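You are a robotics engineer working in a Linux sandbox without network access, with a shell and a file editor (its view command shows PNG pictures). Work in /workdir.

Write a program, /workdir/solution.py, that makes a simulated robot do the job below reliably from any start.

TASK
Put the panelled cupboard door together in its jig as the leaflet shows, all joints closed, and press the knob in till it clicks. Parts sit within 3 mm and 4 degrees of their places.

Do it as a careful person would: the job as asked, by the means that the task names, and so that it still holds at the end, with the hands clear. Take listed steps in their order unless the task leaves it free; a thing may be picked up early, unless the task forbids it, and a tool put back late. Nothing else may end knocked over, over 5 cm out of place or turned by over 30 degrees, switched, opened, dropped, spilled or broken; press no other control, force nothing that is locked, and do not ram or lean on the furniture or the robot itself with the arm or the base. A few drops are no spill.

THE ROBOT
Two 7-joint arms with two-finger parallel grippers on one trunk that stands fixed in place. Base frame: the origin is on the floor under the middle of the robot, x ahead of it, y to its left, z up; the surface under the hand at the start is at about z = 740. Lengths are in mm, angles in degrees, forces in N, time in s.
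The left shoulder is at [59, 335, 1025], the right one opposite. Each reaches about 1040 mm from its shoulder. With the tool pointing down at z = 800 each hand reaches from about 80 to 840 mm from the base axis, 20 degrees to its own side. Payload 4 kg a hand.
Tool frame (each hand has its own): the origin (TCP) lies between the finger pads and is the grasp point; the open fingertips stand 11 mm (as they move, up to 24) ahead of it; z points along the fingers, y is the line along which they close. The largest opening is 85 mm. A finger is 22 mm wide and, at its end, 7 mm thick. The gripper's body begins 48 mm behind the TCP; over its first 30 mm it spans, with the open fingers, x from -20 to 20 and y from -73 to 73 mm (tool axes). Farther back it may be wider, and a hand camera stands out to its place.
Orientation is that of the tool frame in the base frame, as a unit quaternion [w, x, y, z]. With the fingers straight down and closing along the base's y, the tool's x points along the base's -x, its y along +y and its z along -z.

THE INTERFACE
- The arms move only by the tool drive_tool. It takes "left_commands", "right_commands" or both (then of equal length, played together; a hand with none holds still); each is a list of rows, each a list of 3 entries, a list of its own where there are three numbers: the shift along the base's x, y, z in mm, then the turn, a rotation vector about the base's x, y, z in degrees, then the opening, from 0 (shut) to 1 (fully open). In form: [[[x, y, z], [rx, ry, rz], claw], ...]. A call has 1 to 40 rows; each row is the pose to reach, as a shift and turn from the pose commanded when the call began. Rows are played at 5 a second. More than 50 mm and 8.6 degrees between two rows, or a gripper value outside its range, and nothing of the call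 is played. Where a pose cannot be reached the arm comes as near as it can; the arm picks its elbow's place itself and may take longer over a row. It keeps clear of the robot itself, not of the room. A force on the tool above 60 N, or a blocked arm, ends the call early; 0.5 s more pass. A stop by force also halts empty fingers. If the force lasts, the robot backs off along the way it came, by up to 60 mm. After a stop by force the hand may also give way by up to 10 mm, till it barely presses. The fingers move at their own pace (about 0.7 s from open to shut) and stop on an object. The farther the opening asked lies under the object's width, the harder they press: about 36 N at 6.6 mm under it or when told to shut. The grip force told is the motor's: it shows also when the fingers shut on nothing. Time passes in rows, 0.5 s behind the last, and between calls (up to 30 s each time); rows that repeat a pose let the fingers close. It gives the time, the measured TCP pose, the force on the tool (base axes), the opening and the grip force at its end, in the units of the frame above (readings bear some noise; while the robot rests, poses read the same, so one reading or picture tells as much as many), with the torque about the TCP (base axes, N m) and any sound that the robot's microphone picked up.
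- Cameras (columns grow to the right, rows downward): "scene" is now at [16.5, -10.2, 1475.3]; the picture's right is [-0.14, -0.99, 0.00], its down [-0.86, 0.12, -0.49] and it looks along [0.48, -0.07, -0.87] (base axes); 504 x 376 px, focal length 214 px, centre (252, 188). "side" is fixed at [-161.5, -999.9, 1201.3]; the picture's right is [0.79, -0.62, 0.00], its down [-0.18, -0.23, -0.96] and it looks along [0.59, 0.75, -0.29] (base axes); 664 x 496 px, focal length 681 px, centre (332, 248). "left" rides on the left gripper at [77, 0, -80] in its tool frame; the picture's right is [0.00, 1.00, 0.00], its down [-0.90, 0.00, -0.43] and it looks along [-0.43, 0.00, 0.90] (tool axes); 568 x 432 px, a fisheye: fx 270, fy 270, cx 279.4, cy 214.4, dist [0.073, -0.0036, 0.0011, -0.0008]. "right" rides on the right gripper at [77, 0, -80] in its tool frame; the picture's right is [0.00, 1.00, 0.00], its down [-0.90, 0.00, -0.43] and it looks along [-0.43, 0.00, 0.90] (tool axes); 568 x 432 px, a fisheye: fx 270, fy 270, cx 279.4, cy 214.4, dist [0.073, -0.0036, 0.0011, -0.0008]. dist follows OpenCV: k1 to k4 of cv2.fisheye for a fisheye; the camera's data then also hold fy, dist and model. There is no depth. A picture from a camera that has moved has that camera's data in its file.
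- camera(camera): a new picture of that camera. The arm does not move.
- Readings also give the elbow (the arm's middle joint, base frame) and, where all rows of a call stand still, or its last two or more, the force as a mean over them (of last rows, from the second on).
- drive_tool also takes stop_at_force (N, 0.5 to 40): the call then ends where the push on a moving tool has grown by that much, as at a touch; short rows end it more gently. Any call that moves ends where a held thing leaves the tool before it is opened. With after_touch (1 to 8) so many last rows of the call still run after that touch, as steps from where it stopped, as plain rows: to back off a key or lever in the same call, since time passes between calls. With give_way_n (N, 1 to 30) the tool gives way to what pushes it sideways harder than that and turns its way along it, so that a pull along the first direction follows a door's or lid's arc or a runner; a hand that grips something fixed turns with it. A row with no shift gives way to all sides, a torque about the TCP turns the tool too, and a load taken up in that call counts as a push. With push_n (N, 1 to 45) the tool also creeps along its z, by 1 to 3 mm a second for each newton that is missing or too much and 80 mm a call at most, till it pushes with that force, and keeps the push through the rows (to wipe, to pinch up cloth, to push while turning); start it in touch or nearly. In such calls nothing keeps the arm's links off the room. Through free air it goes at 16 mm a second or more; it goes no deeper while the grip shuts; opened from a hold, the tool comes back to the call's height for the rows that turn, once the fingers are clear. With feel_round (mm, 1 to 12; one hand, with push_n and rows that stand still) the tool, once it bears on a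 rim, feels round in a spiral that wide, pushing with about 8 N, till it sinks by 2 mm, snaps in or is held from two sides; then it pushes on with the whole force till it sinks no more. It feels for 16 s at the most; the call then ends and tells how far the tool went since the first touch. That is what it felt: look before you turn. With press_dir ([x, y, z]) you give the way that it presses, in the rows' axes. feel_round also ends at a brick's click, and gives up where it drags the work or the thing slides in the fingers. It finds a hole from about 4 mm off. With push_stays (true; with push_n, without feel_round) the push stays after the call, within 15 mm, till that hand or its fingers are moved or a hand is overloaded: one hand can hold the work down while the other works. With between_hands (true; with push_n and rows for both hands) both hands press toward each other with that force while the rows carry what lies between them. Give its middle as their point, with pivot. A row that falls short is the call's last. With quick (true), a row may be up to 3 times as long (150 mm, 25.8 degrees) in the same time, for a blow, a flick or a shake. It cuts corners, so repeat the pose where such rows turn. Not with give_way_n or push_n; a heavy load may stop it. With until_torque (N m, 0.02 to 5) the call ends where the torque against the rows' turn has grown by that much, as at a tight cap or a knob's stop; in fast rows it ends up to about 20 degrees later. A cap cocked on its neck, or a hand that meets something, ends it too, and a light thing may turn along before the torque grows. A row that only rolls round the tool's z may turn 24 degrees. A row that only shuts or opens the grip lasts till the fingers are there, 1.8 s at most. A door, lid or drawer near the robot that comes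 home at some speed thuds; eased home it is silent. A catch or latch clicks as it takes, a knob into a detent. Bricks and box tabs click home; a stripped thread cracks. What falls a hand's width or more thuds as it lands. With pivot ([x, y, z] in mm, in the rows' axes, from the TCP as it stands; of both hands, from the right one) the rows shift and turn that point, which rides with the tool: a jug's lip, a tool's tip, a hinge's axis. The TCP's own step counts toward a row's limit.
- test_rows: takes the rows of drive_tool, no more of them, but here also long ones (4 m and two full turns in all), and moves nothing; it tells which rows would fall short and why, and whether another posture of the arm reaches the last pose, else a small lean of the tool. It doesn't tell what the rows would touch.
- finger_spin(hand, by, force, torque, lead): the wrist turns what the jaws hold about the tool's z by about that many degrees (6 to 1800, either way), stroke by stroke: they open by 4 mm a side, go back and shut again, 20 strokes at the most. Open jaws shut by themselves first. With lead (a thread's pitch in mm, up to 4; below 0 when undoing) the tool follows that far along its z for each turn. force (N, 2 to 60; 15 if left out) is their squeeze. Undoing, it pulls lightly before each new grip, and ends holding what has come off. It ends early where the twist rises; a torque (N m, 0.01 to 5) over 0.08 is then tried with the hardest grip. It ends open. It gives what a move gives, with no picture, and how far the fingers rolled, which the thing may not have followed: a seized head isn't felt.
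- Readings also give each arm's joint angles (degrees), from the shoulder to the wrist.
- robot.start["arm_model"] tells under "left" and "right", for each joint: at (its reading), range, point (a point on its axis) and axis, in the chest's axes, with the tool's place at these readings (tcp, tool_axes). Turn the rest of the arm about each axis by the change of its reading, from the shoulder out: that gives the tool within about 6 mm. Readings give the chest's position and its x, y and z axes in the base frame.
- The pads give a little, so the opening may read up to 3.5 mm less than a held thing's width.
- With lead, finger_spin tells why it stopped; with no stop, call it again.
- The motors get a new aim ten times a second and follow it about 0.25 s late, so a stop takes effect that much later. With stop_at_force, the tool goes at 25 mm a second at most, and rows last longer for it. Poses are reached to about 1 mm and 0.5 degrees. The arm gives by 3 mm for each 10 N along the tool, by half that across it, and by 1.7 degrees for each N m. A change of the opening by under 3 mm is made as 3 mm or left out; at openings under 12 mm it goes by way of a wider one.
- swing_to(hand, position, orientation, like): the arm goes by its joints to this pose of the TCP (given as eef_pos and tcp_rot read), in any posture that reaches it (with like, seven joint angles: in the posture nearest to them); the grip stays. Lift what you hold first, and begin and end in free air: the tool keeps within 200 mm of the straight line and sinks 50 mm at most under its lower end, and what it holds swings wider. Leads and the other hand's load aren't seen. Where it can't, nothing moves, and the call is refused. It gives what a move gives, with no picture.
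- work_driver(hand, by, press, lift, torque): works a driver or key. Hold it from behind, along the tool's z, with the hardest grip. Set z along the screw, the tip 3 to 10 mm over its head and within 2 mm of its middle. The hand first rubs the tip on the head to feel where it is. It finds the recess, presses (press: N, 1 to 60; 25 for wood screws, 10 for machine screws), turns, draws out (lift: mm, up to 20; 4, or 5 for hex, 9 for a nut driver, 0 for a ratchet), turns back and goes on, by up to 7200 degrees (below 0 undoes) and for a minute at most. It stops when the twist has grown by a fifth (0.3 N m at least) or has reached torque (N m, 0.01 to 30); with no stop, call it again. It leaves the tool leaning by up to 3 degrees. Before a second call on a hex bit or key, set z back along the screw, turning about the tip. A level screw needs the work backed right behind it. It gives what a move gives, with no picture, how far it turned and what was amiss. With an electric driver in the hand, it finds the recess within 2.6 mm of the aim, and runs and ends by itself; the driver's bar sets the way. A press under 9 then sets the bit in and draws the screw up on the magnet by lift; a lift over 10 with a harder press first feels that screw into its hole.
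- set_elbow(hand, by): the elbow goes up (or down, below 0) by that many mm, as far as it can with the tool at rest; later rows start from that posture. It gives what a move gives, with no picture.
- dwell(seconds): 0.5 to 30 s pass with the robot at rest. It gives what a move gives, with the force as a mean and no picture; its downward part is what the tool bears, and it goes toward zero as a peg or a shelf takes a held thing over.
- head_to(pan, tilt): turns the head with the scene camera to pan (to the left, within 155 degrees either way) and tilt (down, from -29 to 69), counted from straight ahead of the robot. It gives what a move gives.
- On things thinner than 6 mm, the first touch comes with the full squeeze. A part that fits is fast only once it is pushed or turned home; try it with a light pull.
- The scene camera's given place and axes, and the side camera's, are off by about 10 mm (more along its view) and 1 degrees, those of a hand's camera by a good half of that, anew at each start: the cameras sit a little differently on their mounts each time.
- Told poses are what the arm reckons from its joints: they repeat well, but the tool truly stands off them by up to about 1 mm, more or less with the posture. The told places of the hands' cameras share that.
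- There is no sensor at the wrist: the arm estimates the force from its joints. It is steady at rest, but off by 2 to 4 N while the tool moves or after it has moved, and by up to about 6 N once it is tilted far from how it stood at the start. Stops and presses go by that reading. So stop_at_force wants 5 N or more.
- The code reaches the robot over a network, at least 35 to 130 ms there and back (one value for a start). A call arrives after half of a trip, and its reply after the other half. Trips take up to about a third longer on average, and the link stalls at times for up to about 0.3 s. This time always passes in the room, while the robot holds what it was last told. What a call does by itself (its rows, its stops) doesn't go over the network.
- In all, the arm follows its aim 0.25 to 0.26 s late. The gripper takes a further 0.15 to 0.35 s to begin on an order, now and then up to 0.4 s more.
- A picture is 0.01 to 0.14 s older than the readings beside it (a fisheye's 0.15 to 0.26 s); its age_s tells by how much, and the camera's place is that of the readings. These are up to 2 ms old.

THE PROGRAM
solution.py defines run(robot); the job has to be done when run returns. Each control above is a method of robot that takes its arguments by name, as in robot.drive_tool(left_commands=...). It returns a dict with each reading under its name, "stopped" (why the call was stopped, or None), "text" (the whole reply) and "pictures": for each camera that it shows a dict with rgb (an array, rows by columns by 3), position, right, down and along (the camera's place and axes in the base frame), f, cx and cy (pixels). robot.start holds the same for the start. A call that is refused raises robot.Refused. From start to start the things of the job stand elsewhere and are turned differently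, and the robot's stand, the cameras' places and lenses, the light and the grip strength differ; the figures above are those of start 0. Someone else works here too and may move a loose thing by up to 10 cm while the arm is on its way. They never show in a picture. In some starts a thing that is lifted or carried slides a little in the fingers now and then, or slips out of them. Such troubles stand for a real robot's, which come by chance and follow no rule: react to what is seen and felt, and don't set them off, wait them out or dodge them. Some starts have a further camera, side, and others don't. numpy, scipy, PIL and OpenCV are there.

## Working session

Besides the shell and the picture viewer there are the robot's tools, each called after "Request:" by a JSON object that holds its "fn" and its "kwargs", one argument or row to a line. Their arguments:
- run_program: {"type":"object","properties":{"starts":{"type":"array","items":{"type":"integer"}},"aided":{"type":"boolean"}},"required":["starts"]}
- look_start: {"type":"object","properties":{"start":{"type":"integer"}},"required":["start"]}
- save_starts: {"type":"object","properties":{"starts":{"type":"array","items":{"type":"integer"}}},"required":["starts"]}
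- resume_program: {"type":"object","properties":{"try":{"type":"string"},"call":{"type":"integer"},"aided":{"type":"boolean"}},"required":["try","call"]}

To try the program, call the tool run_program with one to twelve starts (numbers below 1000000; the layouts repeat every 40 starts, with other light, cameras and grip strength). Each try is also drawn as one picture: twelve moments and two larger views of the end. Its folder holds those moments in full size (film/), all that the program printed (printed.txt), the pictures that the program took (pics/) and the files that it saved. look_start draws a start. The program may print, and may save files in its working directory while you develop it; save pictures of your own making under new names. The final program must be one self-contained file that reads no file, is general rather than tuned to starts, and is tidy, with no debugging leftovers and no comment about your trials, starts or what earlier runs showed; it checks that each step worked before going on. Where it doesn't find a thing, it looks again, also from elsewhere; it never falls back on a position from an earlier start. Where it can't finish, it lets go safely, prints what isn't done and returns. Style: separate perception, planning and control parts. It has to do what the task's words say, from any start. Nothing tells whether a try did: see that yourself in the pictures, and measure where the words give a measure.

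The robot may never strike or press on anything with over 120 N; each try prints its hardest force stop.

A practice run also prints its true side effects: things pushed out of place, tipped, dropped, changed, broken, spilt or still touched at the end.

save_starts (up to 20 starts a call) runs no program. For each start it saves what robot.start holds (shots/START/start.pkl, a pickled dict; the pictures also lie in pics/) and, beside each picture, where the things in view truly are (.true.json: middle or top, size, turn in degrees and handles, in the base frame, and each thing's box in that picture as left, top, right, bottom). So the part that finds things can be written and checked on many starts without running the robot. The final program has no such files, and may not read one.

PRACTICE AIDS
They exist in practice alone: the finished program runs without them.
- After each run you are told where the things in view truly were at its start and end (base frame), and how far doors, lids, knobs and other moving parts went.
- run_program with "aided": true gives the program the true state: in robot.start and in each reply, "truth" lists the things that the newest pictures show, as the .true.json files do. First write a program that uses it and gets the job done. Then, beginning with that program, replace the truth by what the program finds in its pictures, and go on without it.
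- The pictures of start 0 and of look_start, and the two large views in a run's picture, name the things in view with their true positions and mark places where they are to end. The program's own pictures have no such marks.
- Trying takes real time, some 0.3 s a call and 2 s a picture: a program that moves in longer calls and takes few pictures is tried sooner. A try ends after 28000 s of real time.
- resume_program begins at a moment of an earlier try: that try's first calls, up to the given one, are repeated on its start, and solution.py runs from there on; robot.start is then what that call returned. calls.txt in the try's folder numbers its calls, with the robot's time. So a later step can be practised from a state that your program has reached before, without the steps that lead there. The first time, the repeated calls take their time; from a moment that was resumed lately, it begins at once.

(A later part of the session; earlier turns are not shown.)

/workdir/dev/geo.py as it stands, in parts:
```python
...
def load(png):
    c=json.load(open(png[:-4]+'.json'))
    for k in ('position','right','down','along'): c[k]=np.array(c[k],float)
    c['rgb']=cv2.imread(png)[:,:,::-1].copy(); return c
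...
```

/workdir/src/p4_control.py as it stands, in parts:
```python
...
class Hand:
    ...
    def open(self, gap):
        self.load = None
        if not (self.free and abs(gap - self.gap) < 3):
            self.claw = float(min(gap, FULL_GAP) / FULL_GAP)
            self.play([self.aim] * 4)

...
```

```bash
cd /workdir; cat > /tmp/g2.py <<'E'
import pickle,glob,numpy as np
D=[x for f in sorted(glob.glob('/tmp/gr_*.pkl')) for x in pickle.load(open(f,'rb')) if x[4] is not None]
ac=np.arange(-8,8.1,0.5)
def d0(sh):
    lips=[sh[np.abs(ac-p)<=1].mean() for p in(-6,6)]
    return (np.interp(ac,(-6,6),lips)-sh)[np.abs(ac)<=3.5].max()
print(len(D))
for lo,hi in((8,12),(12,15),(15,19),(19,24),(24,99)):
    for e0,e1 in((0,40),(40,52),(52,62),(62,90)):
        S=[x for x in D if lo<x[5]<=hi and e0<x[7]<=e1]
        g=np.array([d0(x[8]) for x in S if x[4]]); p=np.array([d0(x[8]) for x in S if not x[4]])
        if len(g) and len(p): print((lo,hi),(e0,e1),'G',len(g),np.percentile(g,[0,5,20,50]).round(2),'P',len(p),np.percentile(p,[50,80,95,100]).round(2))
for x in D:
    if x[5]>12 and x[4] and d0(x[8])<0.2: print(x[:4],np.round(x[5:8]),round(d0(x[8]),2),((x[8]-x[8].mean())[::2]*100).round().astype(int))
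E
python /tmp/g2.py | cut -c1-200
```

```text
917
(8, 12) (0, 40) G 106 [0.39 0.55 0.66 0.88] P 133 [0.01 0.05 0.11 0.27]
(8, 12) (40, 52) G 122 [-0.    0.27  0.4   0.53] P 142 [0.   0.04 0.14 0.29]
(8, 12) (52, 62) G 42 [0.15 0.15 0.21 0.33] P 37 [0.02 0.06 0.3  0.46]
(8, 12) (62, 90) G 6 [0.16 0.2  0.33 0.5 ] P 8 [0.09 0.51 0.71 0.79]
(12, 15) (0, 40) G 48 [0.62 0.78 0.93 1.18] P 43 [0.01 0.05 0.07 0.12]
(12, 15) (40, 52) G 11 [-0.01  0.13  0.28  0.45] P 12 [0.01 0.04 0.09 0.13]
(12, 15) (52, 62) G 9 [0.13 0.19 0.3  0.52] P 3 [0.06 0.12 0.15 0.15]
(12, 15) (62, 90) G 5 [0.23 0.23 0.25 0.3 ] P 3 [-0.02  0.01  0.02  0.03]
(15, 19) (0, 40) G 47 [0.1  0.78 0.88 1.26] P 51 [-0.01  0.02  0.05  0.06]
(15, 19) (40, 52) G 22 [0.23 0.48 0.69 0.83] P 16 [-0.    0.03  0.11  0.17]
(15, 19) (52, 62) G 8 [0.38 0.39 0.43 0.48] P 4 [-0.02 -0.01 -0.01 -0.  ]
(15, 19) (62, 90) G 1 [0.42 0.42 0.42 0.42] P 2 [0.   0.01 0.02 0.02]
(19, 24) (0, 40) G 12 [1.19 1.22 1.27 1.34] P 17 [-0.    0.02  0.04  0.04]
(19, 24) (40, 52) G 1 [1.32 1.32 1.32 1.32] P 2 [0.02 0.05 0.07 0.07]
(19, 24) (52, 62) G 2 [0.46 0.47 0.52 0.63] P 2 [0.02 0.03 0.04 0.04]
('021_start51', 'middle rail', 1, 22) [13. 24. 52.] 0.13 [-4 -5 -3  1  6  3  0 -2 -4 -5 -6 -8 -2  6  9  7  7]
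('022_start63', 'end rail', 1, 16) [15. 10. 48.] -0.01 [-9 -7 -6 -4 -2 -2  0  0  1  2  2  3  3  4  4  5  4]
('022_start63', 'end rail', 1, 18) [16. 24. 34.] 0.1 [-10 -12 -14 -15 -16 -15 -14 -11  -4   6  12  14  15  15  16  17  17]
```

```bash
cd /workdir && cp -r src src_v5 && wc -l src/*.py && ls dev runs | head -80 && cat dev/ed.py && cat dev/build.py
```

```text
   355 src/p1_geometry.py
   698 src/p2_perception.py
   853 src/p3_planning.py
   331 src/p4_control.py
   672 src/p5_job.py
  2909 total
dev:
base.py
build.py
cases.pkl
dbg.py
dims.py
drops.py
ed.py
geo.py
grab.py
hooks.py
lg.sh
maps.py
mock.py
mock_extra.py
mont.py
replay.py
snap.py
survey0.py
tail.py
x_flat.py

runs:
002_start1
004_start0
005_start0
006_start0
007_start0
008_start0
008_start1
008_start10
008_start13
008_start27
008_start33
009_start0
010_start0
011_start0
011_start2
011_start3
011_start5
012_start0
012_start12
012_start13
012_start40
013_start12
014_start12
015_start12
016_start40
017_start40
018_start40
019_start40
020_start42
020_start43
020_start44
020_start46
020_start47
020_start49
021_start41
021_start48
021_start50
021_start51
021_start54
021_start55
021_start56
021_start57
021_start58
021_start59
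021_start60
021_start61
022_start62
022_start63
022_start64
022_start65
022_start66
022_start67
022_start68
022_start69
022_start70
022_start71
022_start72
def sub(f,a,b,n=1):
    f={'g':'p1_geometry','p':'p2_perception','n':'p3_planning','c':'p4_control','j':'p5_job'}[f]; f=f'/workdir/src/{f}.py'
    s=open(f).read(); assert s.count(a)>=1,(f,a); open(f,'w').write(s.replace(a,b) if n==0 else s.replace(a,b,n))
def cut(f,a,b,new):
    f={'g':'p1_geometry','p':'p2_perception','n':'p3_planning','c':'p4_control','j':'p5_job'}[f]; f=f'/workdir/src/{f}.py'
    s=open(f).read(); i=s.index(a); j=s.index(b,i) if b else len(s); open(f,'w').write(s[:i]+new+s[j:])
"""build.py [final] [extra.py ...] [resume=RUN:CALL]"""
import glob,sys,pickle
src=''.join(open(f).read() for f in sorted(glob.glob('/workdir/src/p[1-5]*.py')))
if 'final' not in sys.argv:
    extra=''.join(open(a).read() for a in sys.argv[1:] if a.endswith('.py'))
    snap=None
    for a in sys.argv[1:]:
        if a.startswith('resume='):
            run,call=a[7:].split(':'); start,snaps=pickle.load(open(f'/workdir/runs/{run}/snaps.pkl','rb')); snap=(start,snaps[int(call)],int(call))
    src+='\n_SNAP = %r\n_HOOKS = %r\n'%(snap,open('/workdir/dev/snap.py').read()+open('/workdir/dev/hooks.py').read()+extra)+open('/workdir/dev/tail.py').read()
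open('/workdir/solution.py','w').write(src)
compile(src,'solution.py','exec'); print(len(src.split('\n')),'lines')
```

```bash
cd /workdir && grep -n "^def \|^class \|^    def " src/p2_perception.py src/p3_planning.py src/p4_control.py src/p5_job.py | cut -c1-150
```

```text
src/p2_perception.py:7:class Lens:
src/p2_perception.py:10:    def __init__(self):
src/p2_perception.py:15:class View:
src/p2_perception.py:18:    def __init__(self, picture, lens, hands):
src/p2_perception.py:28:    def T(self):
src/p2_perception.py:31:    def colours(self, blur=0.6):
src/p2_perception.py:34:    def pixels(self, local):
src/p2_perception.py:41:    def project(self, points):
src/p2_perception.py:44:    def covers(self, pixels, border=5):
src/p2_perception.py:49:    def sees(self, points, bodies=(), own=None):
src/p2_perception.py:58:def hidden(points, eye, body, margin):
src/p2_perception.py:75:def lookup(image, pixels):
src/p2_perception.py:83:def warmth(rgb):
src/p2_perception.py:91:def redness(rgb):
src/p2_perception.py:98:class Free:
src/p2_perception.py:101:    def __init__(self, bodies, spread, axes=None):
src/p2_perception.py:110:    def set(self, value):
src/p2_perception.py:117:def on_bench(place, yaw):
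src/p2_perception.py:122:class Edges:
src/p2_perception.py:127:    def __init__(self, view, colours, body, scene, reach):
src/p2_perception.py:154:    def measure(self, colours, tangents, full_warmth):
src/p2_perception.py:164:    def by_body(self, free):
src/p2_perception.py:170:    def by_camera(self):
src/p2_perception.py:173:    def evidence(self):
src/p2_perception.py:177:    def peaks(self):
src/p2_perception.py:185:def say(slopes, weights, spread):
src/p2_perception.py:192:def best_move(edge_sets, slopes, spread, reach):
src/p2_perception.py:212:def search(views, free, scene, reach=16, scale=1.0):
src/p2_perception.py:220:def search_camera(view, bodies, scene, spread, reach=16):
src/p2_perception.py:231:def fit(views, frees, scene, lenses=(), windows=(2.5, 1.5, 1.0)):
src/p2_perception.py:286:def refit(views, free, others, scene, scale=1.0):
src/p2_perception.py:303:def level_points(height):
src/p2_perception.py:308:def level_colours(view, height, bodies=()):
src/p2_perception.py:318:def balance(lens, views):
src/p2_perception.py:329:class Slice:
src/p2_perception.py:332:    def __init__(self, views, height, bodies=()):
src/p2_perception.py:344:def stencil(rectangles, rim, yaw):
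src/p2_perception.py:356:def best_matches(image, rectangles, yaws, count=1, rim=12.0, apart=25.0, least=0.4):
src/p2_perception.py:369:def footprint(T, rectangles, margin):
src/p2_perception.py:376:def outline(shape, first=0):
src/p2_perception.py:380:def find_jig(views):
src/p2_perception.py:388:def calibrate(views, jig, lenses):
src/p2_perception.py:407:def nearest_views(views, body, things, count=6):
src/p2_perception.py:415:def locate(views, body, things, spread, axes=None, reach=16):
src/p2_perception.py:425:def looseness(part):
src/p2_perception.py:434:def presence(views, body, things):
src/p2_perception.py:453:def likeliest(views, guesses, things, least=SURE):
src/p2_perception.py:460:def find_furniture(views, scene):
src/p2_perception.py:474:def racked_panels(rack):
src/p2_perception.py:478:def find_racked(views, panel, things):
src/p2_perception.py:487:def bar_guesses(kind, T):
src/p2_perception.py:493:def find_bars(views, image, kind, count, things):
src/p2_perception.py:509:def knob_guesses(place):
src/p2_perception.py:517:def blots(mask, least, most=np.inf):
src/p2_perception.py:524:def knob_places(level, unexplained):
src/p2_perception.py:530:def unexplained(scene, margin):
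src/p2_perception.py:541:def floor_rectangle(points):
src/p2_perception.py:547:def find_clutter(level, scene):
src/p2_perception.py:564:def edge_distances(rgb):
src/p2_perception.py:571:class Volume:
src/p2_perception.py:574:    def __init__(self, views, place, radius, things, dark):
src/p2_perception.py:595:    def read(self, field, rotations, places, points):
src/p2_perception.py:600:    def poses(self, shape, count=8):
src/p2_perception.py:633:def outside(points, body):
src/p2_perception.py:639:def find_stray(views, kind, place, things, fixtures):
src/p2_perception.py:656:def edge_face(bar, side, across):
src/p2_perception.py:663:def groove_sign(views, bar, side, things):
src/p2_perception.py:681:def groove_depth(across, shade):
src/p2_perception.py:687:def hole_sign(views, stile, things):
src/p3_planning.py:18:def shoulder(side):
src/p3_planning.py:22:def wrists(poses):
src/p3_planning.py:26:def signed_angle(a, b, axis):
src/p3_planning.py:30:def postures(side, poses):
src/p3_planning.py:48:def excess(value, start, scale):
src/p3_planning.py:52:def strains(side, poses):
src/p3_planning.py:64:def strain(side, poses):
src/p3_planning.py:69:def wrist_flips(a, b):
src/p3_planning.py:73:def best_postures(side, poses, now, laden=False, later=None):
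src/p3_planning.py:90:class Chain:
src/p3_planning.py:93:    def __init__(self, model, chest, tool):
src/p3_planning.py:98:    def forward(self, joints):
src/p3_planning.py:113:class Boxes:
src/p3_planning.py:116:    def __init__(self, bodies):
src/p3_planning.py:124:def clearance(poses, carried, fixed, cap=25.0):
src/p3_planning.py:145:def hand_boxes(gap):
src/p3_planning.py:149:def part_boxes(part, T=np.eye(4)):
src/p3_planning.py:153:def sweep(T, way, step=12.0):
src/p3_planning.py:167:def home(side):
src/p3_planning.py:171:def within_reach(side, T):
src/p3_planning.py:178:def way_out(side, T, carried, fixed):
src/p3_planning.py:192:class Airway:
src/p3_planning.py:195:    def __init__(self, chain, carried, fixed, laden, random):
src/p3_planning.py:199:    def forearm_room(self, tools, elbows):
src/p3_planning.py:205:    def clear(self, joints, margin):
src/p3_planning.py:210:    def legs(self, a, b):
src/p3_planning.py:218:    def find(self, start, goal, brink, rounds):
src/p3_planning.py:244:    def scattered(self, centres, margin):
src/p3_planning.py:251:    def detour(self, start, goal, joined, margin, rounds):
src/p3_planning.py:279:    def too_wide(self, a, b):
src/p3_planning.py:288:def shortened(way, joined):
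src/p3_planning.py:296:def halfway(a, b):
src/p3_planning.py:303:def sphere_points(count):
src/p3_planning.py:313:def bearing(azimuth, elevation):
src/p3_planning.py:319:def survey_poses(side):
src/p3_planning.py:326:def calibration_poses(side, jig):
src/p3_planning.py:335:def viewpoints(side, now, points, toward, away, bodies, fixed, cone=40):
src/p3_planning.py:365:class Grip:
src/p3_planning.py:371:    def __init__(self, T, width, cost, rough=False):
src/p3_planning.py:381:def pinch(tip, approach, closing, tilt, width):
src/p3_planning.py:387:def bar_grips(places, tilts, liked_tilt):
src/p3_planning.py:401:def panel_grips():
src/p3_planning.py:414:def knob_grips():
src/p3_planning.py:427:def grips_of(kind):
src/p3_planning.py:444:class Slot:
src/p3_planning.py:447:    def __init__(self, name, kind, T, way, travel, mates):
src/p3_planning.py:451:def door_slots():
src/p3_planning.py:473:def door_play(scene):
src/p3_planning.py:483:def seat(slot, jig, door):
src/p3_planning.py:506:class Pick:
src/p3_planning.py:509:    def __init__(self, side, grip, stance, opening, cost):
src/p3_planning.py:512:    def tool(self, part):
src/p3_planning.py:515:    def lift(self, part):
src/p3_planning.py:520:    def above(self, part):
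src/p3_planning.py:524:def stances(part):
src/p3_planning.py:535:def hand_room(poses, gaps, fixed):
src/p3_planning.py:543:def setbacks_at(part, side, tool):
src/p3_planning.py:548:def picks(part, fixed, rough=True):
src/p3_planning.py:572:def release_gap(grip):
src/p3_planning.py:576:def placing_cost(side, grip, goal, way, travel, fixed):
src/p3_planning.py:590:def placings(side, grips, slot, goal, fixed):
src/p3_planning.py:602:class Plan:
src/p3_planning.py:605:    def __init__(self, part, slot, pick, grip, symmetry, cost, meeting=None):
src/p3_planning.py:609:    def delivery(self, jig):
src/p3_planning.py:615:def direct_plans(part, slot, goal, options, fixed):
src/p3_planning.py:631:def hands_apart(first, second):
src/p3_planning.py:640:def handover_plans(part, slot, goal, options, fixed, most=4):
src/p3_planning.py:667:def plans_for(part, slot, goal, fixed, passing=False):
src/p3_planning.py:676:def best_pairs(costs):
src/p3_planning.py:678:    def in_all(pair):
src/p3_planning.py:687:def engaged(part, slot, jig):
src/p3_planning.py:697:def press_points(slot, jig):
src/p3_planning.py:704:def pokes(point, jig, rise, fixed):
src/p3_planning.py:717:def braces(stile, side, presser, fixed):
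src/p3_planning.py:733:def clamps(stile, fixed):
src/p3_planning.py:747:def free_spots(part, jig, fixed):
src/p3_planning.py:767:def resting_ways(part):
src/p3_planning.py:774:def layings(part, pick, spot):
src/p3_planning.py:780:def best_laying(part, options, spot, fixed):
src/p3_planning.py:795:def shifts_for(part, options, scene, onward, bound=np.inf):
src/p3_planning.py:814:def shoving_ways(part, scene):
src/p3_planning.py:829:def shoves(part, scene):
src/p4_control.py:7:class Refusal(Trouble):
src/p4_control.py:11:class Astray(Trouble):
src/p4_control.py:14:    def __init__(self, part, message):
src/p4_control.py:19:class Slip(Astray):
src/p4_control.py:23:class Rig:
src/p4_control.py:26:    def __init__(self, robot):
src/p4_control.py:35:    def read(self, reply):
src/p4_control.py:39:    def call(self, control, **arguments):
src/p4_control.py:50:    def rest(self):
src/p4_control.py:55:    def check_loads(self, stopped=None):
src/p4_control.py:65:def limb(start, end, radius):
src/p4_control.py:70:class Hand:
src/p4_control.py:76:    def __init__(self, rig, side):
src/p4_control.py:82:    def other(self):
src/p4_control.py:86:    def free(self):
src/p4_control.py:89:    def read(self, reply):
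src/p4_control.py:99:    def gripper(self, T, own_view=False):
src/p4_control.py:102:    def bodies(self, own_view=False):
src/p4_control.py:106:    def boxes(self):
src/p4_control.py:110:    def tool_for(self, T):
src/p4_control.py:114:    def look(self):
src/p4_control.py:121:    def rows(self, poses):
src/p4_control.py:125:    def reaches(self, poses):
src/p4_control.py:128:    def move(self, goal, control, **arguments):
src/p4_control.py:140:    def play(self, poses, **options):
src/p4_control.py:143:    def check_arrival(self, stopped, goal, slack=8.0):
src/p4_control.py:148:    def go(self, goal, within=2.5, slack=8.0):
src/p4_control.py:156:    def go_by(self, vector):
src/p4_control.py:159:    def back_off(self):
src/p4_control.py:162:    def swing(self, goal, posture):
src/p4_control.py:173:    def feel(self, goal, force=8.0):
src/p4_control.py:178:    def ease_to(self, goal, force=10.0):
src/p4_control.py:182:    def press_till_click(self, way, room, most=26.0):
src/p4_control.py:195:    def with_other(self, goal, others_goal):
src/p4_control.py:204:    def open(self, gap):
src/p4_control.py:210:    def shut(self, width):
src/p4_control.py:219:    def let_go(self):
src/p4_control.py:223:    def carry(self, part, grip):
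src/p4_control.py:231:class Pilot:
src/p4_control.py:234:    def __init__(self, rig, scene):
src/p4_control.py:237:    def round_about(self, hand):
src/p4_control.py:240:    def step_out(self, hand):
src/p4_control.py:245:    def set_gap(self, hand, gap):
src/p4_control.py:251:    def try_travel(self, hand, goal, then=(), later=None, persist=False):
src/p4_control.py:274:    def fly(self, hand, airway, stops, goal, halvings=2):
src/p4_control.py:287:    def reach(self, hand, goal, then=(), later=None):
src/p4_control.py:296:    def travel(self, hand, goal, then=()):
src/p4_control.py:300:    def approach(self, ways, gap, start_of):
src/p4_control.py:312:    def park(self, hand):
src/p4_control.py:315:    def view_of(self, points, toward, away, hands=None, cone=40, reserved=()):
src/p5_job.py:10:class Scout:
src/p5_job.py:15:    def __init__(self, rig, scene, pilot):
src/p5_job.py:20:    def tour(self, poses_of):
src/p5_job.py:29:    def get_bearings(self):
src/p5_job.py:48:    def lacking(self, family):
src/p5_job.py:53:    def lose(self, part):
src/p5_job.py:59:    def keep_high(self):
src/p5_job.py:64:    def take_stock(self):
src/p5_job.py:87:    def still_there(self, views, part):
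src/p5_job.py:92:    def find_parts(self, views):
src/p5_job.py:113:    def find_in_slots(self):
src/p5_job.py:125:    def newcomers(self):
src/p5_job.py:129:    def unsearched(self, what, place, apart):
src/p5_job.py:135:    def find_strays(self, views):
src/p5_job.py:150:    def identify(self, views):
src/p5_job.py:170:    def awkwardness(bar, side):
src/p5_job.py:174:    def name_bars(self, views, signs):
src/p5_job.py:196:    def check_place(self, part, views, leeway=8.0):
src/p5_job.py:206:    def measure_load(self, hand, views, roughly=True):
src/p5_job.py:225:    def looks_home(self, views, part, slot):
src/p5_job.py:237:class Porter:
src/p5_job.py:240:    def __init__(self, rig, scene, pilot, scout):
src/p5_job.py:243:    def reach_for(self, part, ways):
src/p5_job.py:256:    def take(self, part, ways):
src/p5_job.py:280:    def lay_down(self, hand, goal):
src/p5_job.py:290:    def shove(self, part):
src/p5_job.py:304:    def free_hands(self):
src/p5_job.py:320:    def hand_over(self, giver, plan):
src/p5_job.py:340:class Fitter:
src/p5_job.py:345:    def __init__(self, hand, plan, scene, pilot, scout):
src/p5_job.py:349:    def aim(self, short, nudge=(0, 0)):
src/p5_job.py:355:    def short_of_seat(self):
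src/p5_job.py:358:    def joint(self):
src/p5_job.py:367:    def watch_from(self, azimuth, elevation, away=165, cone=35):
src/p5_job.py:372:    def watch(self):
src/p5_job.py:375:    def bring(self):
src/p5_job.py:383:    def line_up(self, roughly=False):
src/p5_job.py:395:    def slide_in(self, nudge):
src/p5_job.py:403:    def insert(self):
src/p5_job.py:412:    def fit_part(self):
src/p5_job.py:419:class KnobFitter(Fitter):
src/p5_job.py:425:    def watch(self):
src/p5_job.py:428:    def brace(self):
src/p5_job.py:440:    def unbrace(self, tool):
src/p5_job.py:444:    def probe(self, nudge):
src/p5_job.py:459:    def insert(self):
src/p5_job.py:475:class Closer:
src/p5_job.py:478:    def __init__(self, rig, scene, pilot, scout):
src/p5_job.py:481:    def close(self, part, slot, views):
src/p5_job.py:492:    def inspect(self):
src/p5_job.py:500:    def push(self, part, slot):
src/p5_job.py:514:    def clamp(self):
src/p5_job.py:532:class Joiner:
src/p5_job.py:538:    def __init__(self, robot):
src/p5_job.py:546:    def work(self):
src/p5_job.py:566:    def open_slots(self, names=tuple(SLOTS)):
src/p5_job.py:569:    def built_before(self, slot):
src/p5_job.py:574:    def plans(self, part, slot, T=None, passing=False):
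src/p5_job.py:579:    def advance(self, stage):
src/p5_job.py:606:    def fetch_from_behind(self):
src/p5_job.py:620:    def shove(self, part):
src/p5_job.py:627:    def lay_elsewhere(self, part, slots, bound=np.inf):
src/p5_job.py:643:    def install(self, plans):
src/p5_job.py:653:    def leave(self):
src/p5_job.py:661:def run(robot):
```

```bash
cd /workdir && sed -n 1,340p src/p5_job.py
```

```text
# =============================================================================
# The job
# =============================================================================

FAMILIES = ("stile", "rail", "panel", "knob")


class Scout:
    """Looks round with the hand cameras and keeps the scene true to the bench."""

    HEIGHTS = {"stile": 60, "rail": 60, "panel": 130}  # how high a fallen part may stand

    def __init__(self, rig, scene, pilot):
        self.rig, self.scene, self.pilot = rig, scene, pilot
        self.lost, self.searched, self.fixtures, self.recent = [], [], [], []
        self.up_to_date = False

    def tour(self, poses_of):
        views = []
        for hand in sorted(self.rig.hands.values(), key=lambda hand: -distance(hand.T, home(hand.side))[0]):
            if hand.free:
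                self.pilot.park(hand.other)
                self.pilot.set_gap(hand, FULL_GAP)
                views += [hand.look() for T in poses_of(hand.side) if self.pilot.try_travel(hand, T)]
        return views

    def get_bearings(self):
        """Find the jig, calibrate the cameras on it, then find the furniture."""
        scene, lenses = self.scene, [hand.lens for hand in self.rig.hands.values()]
        scene.unseen = [obstacle("unseen", shift(Z * BENCH), (200, 1200), span(900), (0, 150))]
        views = []
        for move in (0 * X, 70 * X, -70 * X):
            views += self.tour(lambda side: [shift(move) @ T for T in survey_poses(side)])
            for lens in lenses:
                balance(lens, [view for view in views if view.lens is lens])
            jig = find_jig(views)
            if jig:
                scene.unseen = [obstacle("unseen", jig.T, (-400, 400), span(900), (0, 50)),
                                obstacle("unseen", jig.T, (-60, 400), (-400, -180), (0, 135))]
                close = self.tour(lambda side: calibration_poses(side, jig))
                if calibrate(close + nearest_views(views, jig, [], 4), jig, lenses) > 0.7:
                    scene.jig, self.recent = jig, views + close
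                    return find_furniture(self.recent, scene)
        raise Trouble("the jig was not found")

    def lacking(self, family):
        """How many parts of a family are neither in the door nor known on the bench."""
        known = self.scene.loose + list(self.scene.door.values())
        return sum(slot.kind.endswith(family) for slot in SLOTS.values()) - sum(b.kind.endswith(family) for b in known)

    def lose(self, part):
        if part in self.scene.loose:
            self.scene.loose.remove(part)
            self.lost.insert(0, part)
        self.keep_high()

    def keep_high(self):
        """While a part is lacking, the hands keep as high over the whole bench as it may stand."""
        heights = [height for family, height in self.HEIGHTS.items() if self.lacking(family)]
        self.scene.unseen = [obstacle("unseen", self.scene.jig.T, (-BRINK, 400), span(900), (0, max(heights)))] if heights else []

    def take_stock(self):
        """Find every loose part, with more and more views while any is lacking."""
        scene = self.scene
        views, self.recent, self.searched = self.recent or self.tour(survey_poses), [], []
        for part in [part for part in scene.loose if not self.still_there(views, part)]:
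            self.lose(part)
        self.find_parts(views)
        self.find_in_slots()
        self.find_strays(views)
        for x, y, azimuth in ((130, -290, -50), (120, 0, 0), (60, 330, 30), (-170, -300, -30), (-150, 0, 0), (-150, 380, 30)):
            if any(self.lacking(family) for family in FAMILIES):
                for turned_by in (-45, 45):
                    views += self.pilot.view_of(apply(scene.jig.T, (x, y, 10)), bearing(azimuth + turned_by, 62), 270)
                self.find_parts(views)
        self.find_strays(views)
        self.lost = [part for part in self.lost if self.lacking(part.family)]
        self.fixtures = self.fixtures or scene.clutter
        tallest = max([body.shape.boxes[0, 1, 2] for body in scene.unseen] + [0])
        scene.unseen = [obstacle("unseen", body.T, *np.transpose(body.shape.boxes[0])[:2], (0, tallest))
                        for body in self.newcomers() if tallest]
        self.identify(views)
        self.up_to_date = True

    def still_there(self, views, part):
        twin, others = part.at(part.T), self.scene.things(part)
        locate(views, twin, others, looseness(part), reach=0)
        return presence(views, twin, others) > PRESENT[part.family] and distance(twin.T, part.T)[0] < 4

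    def find_parts(self, views):
        scene = self.scene
        for place in racked_panels(scene.rack)[::-1] if scene.rack else []:
            if self.lacking("panel") and all(np.linalg.norm(body.position - place.position) > 45 for body in scene.loose):
                panel = find_racked(views, place, scene.things())
                scene.loose += [panel] if panel else []
        tall = [body for body in scene.things() if body.kind in ("panel", "shelf") or body in scene.door.values()]
        level = Slice(views, BENCH + 16, tall)
        wood = level.oak * unexplained(scene, 3)
        for family in ("stile", "rail"):
            if self.lacking(family):
                scene.loose += find_bars(views, wood, family, self.lacking(family), scene.things())
        scene.clutter = find_clutter(level, scene)
        self.keep_high()
        for place in knob_places(level, unexplained(scene, 3))[:3]:
            if self.lacking("knob") and self.unsearched("blot", place, 20):
                close = [view for azimuth in (-50, 50) for view in self.pilot.view_of(place, bearing(azimuth, 58), 165)]
                knob = likeliest(close or views, knob_guesses(place), scene.things())
                scene.loose += [knob] if knob else []
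        scene.clutter = find_clutter(level, scene)

    def find_in_slots(self):
        """A part that was lost right before its slot may have stayed in it."""
        scene = self.scene
        for part, slot in itertools.product(self.lost, SLOTS.values()):
            goal = scene.jig.T @ slot.T
            move = goal[:3, 3] - part.position
            guess = part.at(shift(slot.way * (move @ slot.way)) @ part.T)
            if part.kind == slot.kind and slot.name not in scene.door and self.lacking(part.family) and engaged(guess, slot, scene.jig):
                near = [view for azimuth in (-55, 55) for view in self.pilot.view_of(guess.position, bearing(azimuth, 30), 230)]
                locate(near, guess, scene.things(), np.r_[1 + 3 * np.abs(slot.way), 1, 1, 1])
                scene.loose += [guess] * (presence(near, guess, scene.things()) > PRESENT[part.family])

    def newcomers(self):
        """The clutter that was not there at first; before that is known, all of it."""
        return [body for body in self.scene.clutter if all(outside(body.position + Z, old) > 0 for old in self.fixtures)]

    def unsearched(self, what, place, apart):
        """Tells, once only, that this place has not been searched for this."""
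        new = all(what != other or np.linalg.norm((place - there)[:2]) > apart for other, there in self.searched)
        self.searched += [(what, place)] * new
        return new

    def find_strays(self, views):
        """Look closely for lacking parts where they were last known, and wherever something new lies."""
        scene = self.scene
        for family in FAMILIES:
            for body in [part for part in self.lost if part.family == family] + self.newcomers()[:4]:
                place = np.r_[body.position[:2], BENCH + 25]
                if self.lacking(family) and self.unsearched(family, place, 50):
                    for azimuth, elevation in ((0, 45), (-75, 42), (-150, 70), (150, 70), (75, 42)):
                        views += self.pilot.view_of(place, bearing(azimuth, elevation), 170 + SHAPES[family].radius / 2)
                    part = find_stray(views, family, place, scene.things(), self.fixtures)
                    if part:
                        scene.loose.append(part)
                        scene.clutter = find_clutter(Slice(views, BENCH + 16, scene.things()), scene)
                        self.keep_high()

    def identify(self, views):
        """Look at the edges of unknown stiles and rails till their grooves tell what they are."""
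        scene = self.scene
        bars = [body for body in scene.loose if body.kind in ("stile", "rail")]
        signs = {bar: {side: groove_sign(views, bar, side, scene.things()) for side in (1, -1)} for bar in bars}
        edges = sorted(itertools.product(bars, (1, -1)), key=lambda edge: self.awkwardness(*edge))
        for bar, side in edges + edges:
            self.name_bars(views, signs)
            normal = side * bar.T[:3, 1]
            if bar.kind in ("stile", "rail") and not signs[bar][side] and normal[2] > -0.5:
                points = edge_face(bar, side, (-5, 0, 5))[::3].reshape(-1, 3) + 0.5 * normal
                near = self.pilot.view_of(points, normal + 0.7 * Z, 185, cone=48)
                if near:
                    self.check_place(bar, near)
                    views = near + views
                    locate(views, bar, scene.things(), looseness(bar), reach=0)
                    signs[bar][side] = groove_sign(views, bar, side, scene.things())
        self.name_bars(views, signs)

    @staticmethod
    def awkwardness(bar, side):
        normal = side * bar.T[:3, 1]
        return np.linalg.norm((bar.position + 200 * normal - (350, 0, 0))[:2]) - 400 * normal[2]

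    def name_bars(self, views, signs):
        """Give each bar whose edges are known well enough its kind, with its y toward its groove."""
        scene = self.scene
        for bar, sign in list(signs.items()) * 2:
            if bar.kind == "rail" and (sum(sign.values()) == 2 or not self.lacking("end rail")):
                kind = "middle rail"
            elif bar.kind == "rail" and sign[1] != sign[-1] and (-1 in sign.values() or not self.lacking("middle rail")):
                kind = "end rail"
            elif bar.kind == "stile" and sign[1] != sign[-1]:
                kind = "plain stile"
            else:
                continue
            T = bar.T @ turn(Z, 180 * (sign[1] < sign[-1]))
            if bar.kind == "stile":
                ways = [(hole_sign(views, bar.at(T @ way), scene.things(bar)), T @ way) for way in HALF_TURNS[::2]]
                seen, drilled = max(ways, key=lambda way: way[0])
                if self.lacking("drilled stile") and (seen > 0 or not self.lacking("plain stile")):
                    kind, T = "drilled stile", drilled
                elif not self.lacking("plain stile"):
                    continue
            bar.kind, bar.shape, bar.T = kind, SHAPES[kind], T

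    def check_place(self, part, views, leeway=8.0):
        """See that a loose part lies where it is thought to, and mend its pose where one view can."""
        before, racked = part.T, looseness(part) is RACKED
        match = locate(views, part, self.scene.things(), looseness(part), reach=0 if racked else 16)
        found = match > (0.3 if racked else 0.5 if part.kind == "panel" else SURE) and distance(before, part.T)[0] < leeway
        if not found or part.kind == "panel" and looseness(part) is not FLAT:
            part.T = before
        if not found:
            raise Astray(part, f"the {part.kind} is not where it should be")

    def measure_load(self, hand, views, roughly=True):
        """Fit the held part, and the door with it, to the views; the part may have slid between the pads."""
        part, things = hand.load, self.scene.things()
        spread = np.array((4, 0.6, 4, 0.4, 3, 0.4) if roughly else (0.7, 0.5, 0.7, 0.3, 0.5, 0.3))
        sliding = np.array((1, 0.1, 1, 0.1, 1, 0.1))
        if part.kind == "knob":
            spread, sliding = spread + (0, 0, 0, 2, 5 if roughly else 2, 2), 1.0
        elif hand.grip.width == FIELD_WIDTH:
            spread, sliding = spread + (0, 0, 0, 1, 0, 0), np.array((1, 0.1, 0.3, 1, 1, 0.1))
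        free, others = Free(part, spread, hand.T), door_play(self.scene)
        if roughly:
            refit(views, free, others, things, sliding)
        else:
            fit(views, [free] + others, things)
        if free.match < 0.35:
            part.T = hand.T @ hand.held
            raise Trouble(f"the {part.kind} cannot be made out in the hand")
        hand.held = inv(hand.T) @ part.T

    def looks_home(self, views, part, slot):
        """Whether the views show the part at its seat."""
        others = door_play(self.scene)
        part.T = goal = self.scene.jig.T @ slot.T
        spread = np.array((0.6, 0.6, 0.6, 0.3, 0.4, 0.4))
        free = Free(part, spread + 3 * np.r_[np.abs(slot.way), 0, 0, 0])
        refit(views, free, others, self.scene.things())
        shortfall = ((apply(goal, part.shape.skin) - apply(part.T, part.shape.skin)) @ slot.way).max()
        part.T = goal
        return free.match > (0.6 if part.kind.endswith(("stile", "rail")) else 0.42) and shortfall < 1.8


class Porter:
    """Takes parts up, passes them from hand to hand and lays them down."""

    def __init__(self, rig, scene, pilot, scout):
        self.rig, self.scene, self.pilot, self.scout = rig, scene, pilot, scout

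    def reach_for(self, part, ways):
        """Bring a hand over the part for the first of these (pick, tool pose to carry it to) that it gets to."""
        earlier = len(part.setbacks)
        for (pick, later), setbacks in [(way, setbacks_at(part, way[0].side, way[0].tool(part))) for way in ways]:
            hand, tool = self.rig.hands[pick.side], pick.tool(part)
            if setbacks_at(part, hand.side, tool) == setbacks and len(part.setbacks) < earlier + 4:
                part.setbacks.append((hand.side, tool))
                above = pick.above(part)
                self.pilot.set_gap(hand, pick.opening)
                if self.pilot.reach(hand, within_reach(hand.side, shift(30 * Z) @ above), [above, tool], later):
                    return pick
        raise Trouble(f"no hand gets to the {part.kind}")

    def take(self, part, ways):
        """Grip a part in one of these ways and lift it; gives the pick."""
        pick = self.reach_for(part, ways)
        hand = self.rig.hands[pick.side]
        self.scout.check_place(part, [hand.look()])
        tool, lift, above = pick.tool(part), pick.lift(part), pick.above(part)
        hand.go(above)
        arrived = hand.ease_to(tool)
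        if arrived and pick.grip.width == FIELD_WIDTH:
            hand.feel(hand.aim @ shift(12 * Z), 6)
        if not (arrived and hand.shut(pick.grip.width)):
            hand.open(pick.opening)
            hand.go(above)
            raise Trouble(f"the fingers did not get hold of the {part.kind}")
        lying, part.T = part.T, part.T @ pick.stance
        hand.carry(part, pick.grip)
        if hand.feel(shift(0.35 * lift) @ hand.aim, 12) or hand.T[2, 3] < tool[2, 3] + 0.2 * lift[2]:
            hand.let_go()
            part.T = lying
            raise Trouble(f"the {part.kind} is stuck")
        hand.go(above)
        part.setbacks = []
        return pick

    def lay_down(self, hand, goal):
        part, tool = hand.load, hand.tool_for(goal)
        self.pilot.travel(hand, shift(30 * Z) @ tool, [tool])
        for _ in range(2):
            if not hand.feel(shift(-Z) @ tool, 6) or distance(hand.T, tool)[0] < 6:
                break
        hand.let_go()
        part.T = goal
        self.scout.check_place(part, [hand.look()], 18)

    def shove(self, part):
        """Push a part that cannot be gripped to where it has more room; tells whether there was a way."""
        ways = shoves(part, self.scene)
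        if ways:
            hand, tool, way = self.pilot.approach(ways, 1.0, lambda T: shift(RETREAT * Z) @ T)
            part.setbacks.append((hand.side, tool))
            self.scout.check_place(part, [hand.look()])
            if hand.ease_to(tool, 8):
                hand.ease_to(shift(way * (SHOVE + 3)) @ tool, 7)
                hand.go_by(-3 * way)
            hand.go(shift(RETREAT * Z) @ hand.aim)
            self.scout.up_to_date = False
        return bool(ways)

    def free_hands(self):
        """Lay down whatever the hands hold, and open them."""
        for hand in self.rig.hands.values():
            if hand.load:
                holding = [Pick(hand.side, Grip(inv(hand.held), hand.grip.width, 0), np.eye(4), 0, 0)]
                for _, _, goal in shifts_for(hand.load, holding, self.scene, lambda moved: 0.0)[:3]:
                    with suppress(Trouble):
                        self.lay_down(hand, goal)
                    if not hand.load:
                        break
            if hand.load:
                hand.feel(shift(Z * (BENCH - hand.T[2, 3])) @ hand.aim, 8)
                hand.let_go()
            if not hand.free:
                hand.open(hand.gap + 20)

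    def hand_over(self, giver, plan):
        taker, part = giver.other, plan.part
        self.pilot.travel(giver, giver.tool_for(plan.meeting))
        self.scout.measure_load(giver, [giver.look()])
        self.pilot.set_gap(taker, plan.grip.width + 22)
        tool = part.T @ plan.grip.T
        self.pilot.travel(taker, tool @ shift(-Z * RETREAT), [tool])
        self.scout.measure_load(giver, [giver.look(), taker.look()])
        tool = part.T @ plan.grip.T
        taker.go(tool @ shift(-Z * 40))
        if not taker.ease_to(tool) or not taker.shut(plan.grip.width):
            taker.open(plan.grip.width + 22)
            taker.go(tool @ shift(-Z * RETREAT))
            raise Trouble(f"the {part.kind} could not be passed over")
        taker.carry(part, plan.grip)
        giver.open(giver.grip.width + 22)
        giver.back_off()
        return taker


class Fitter:
```

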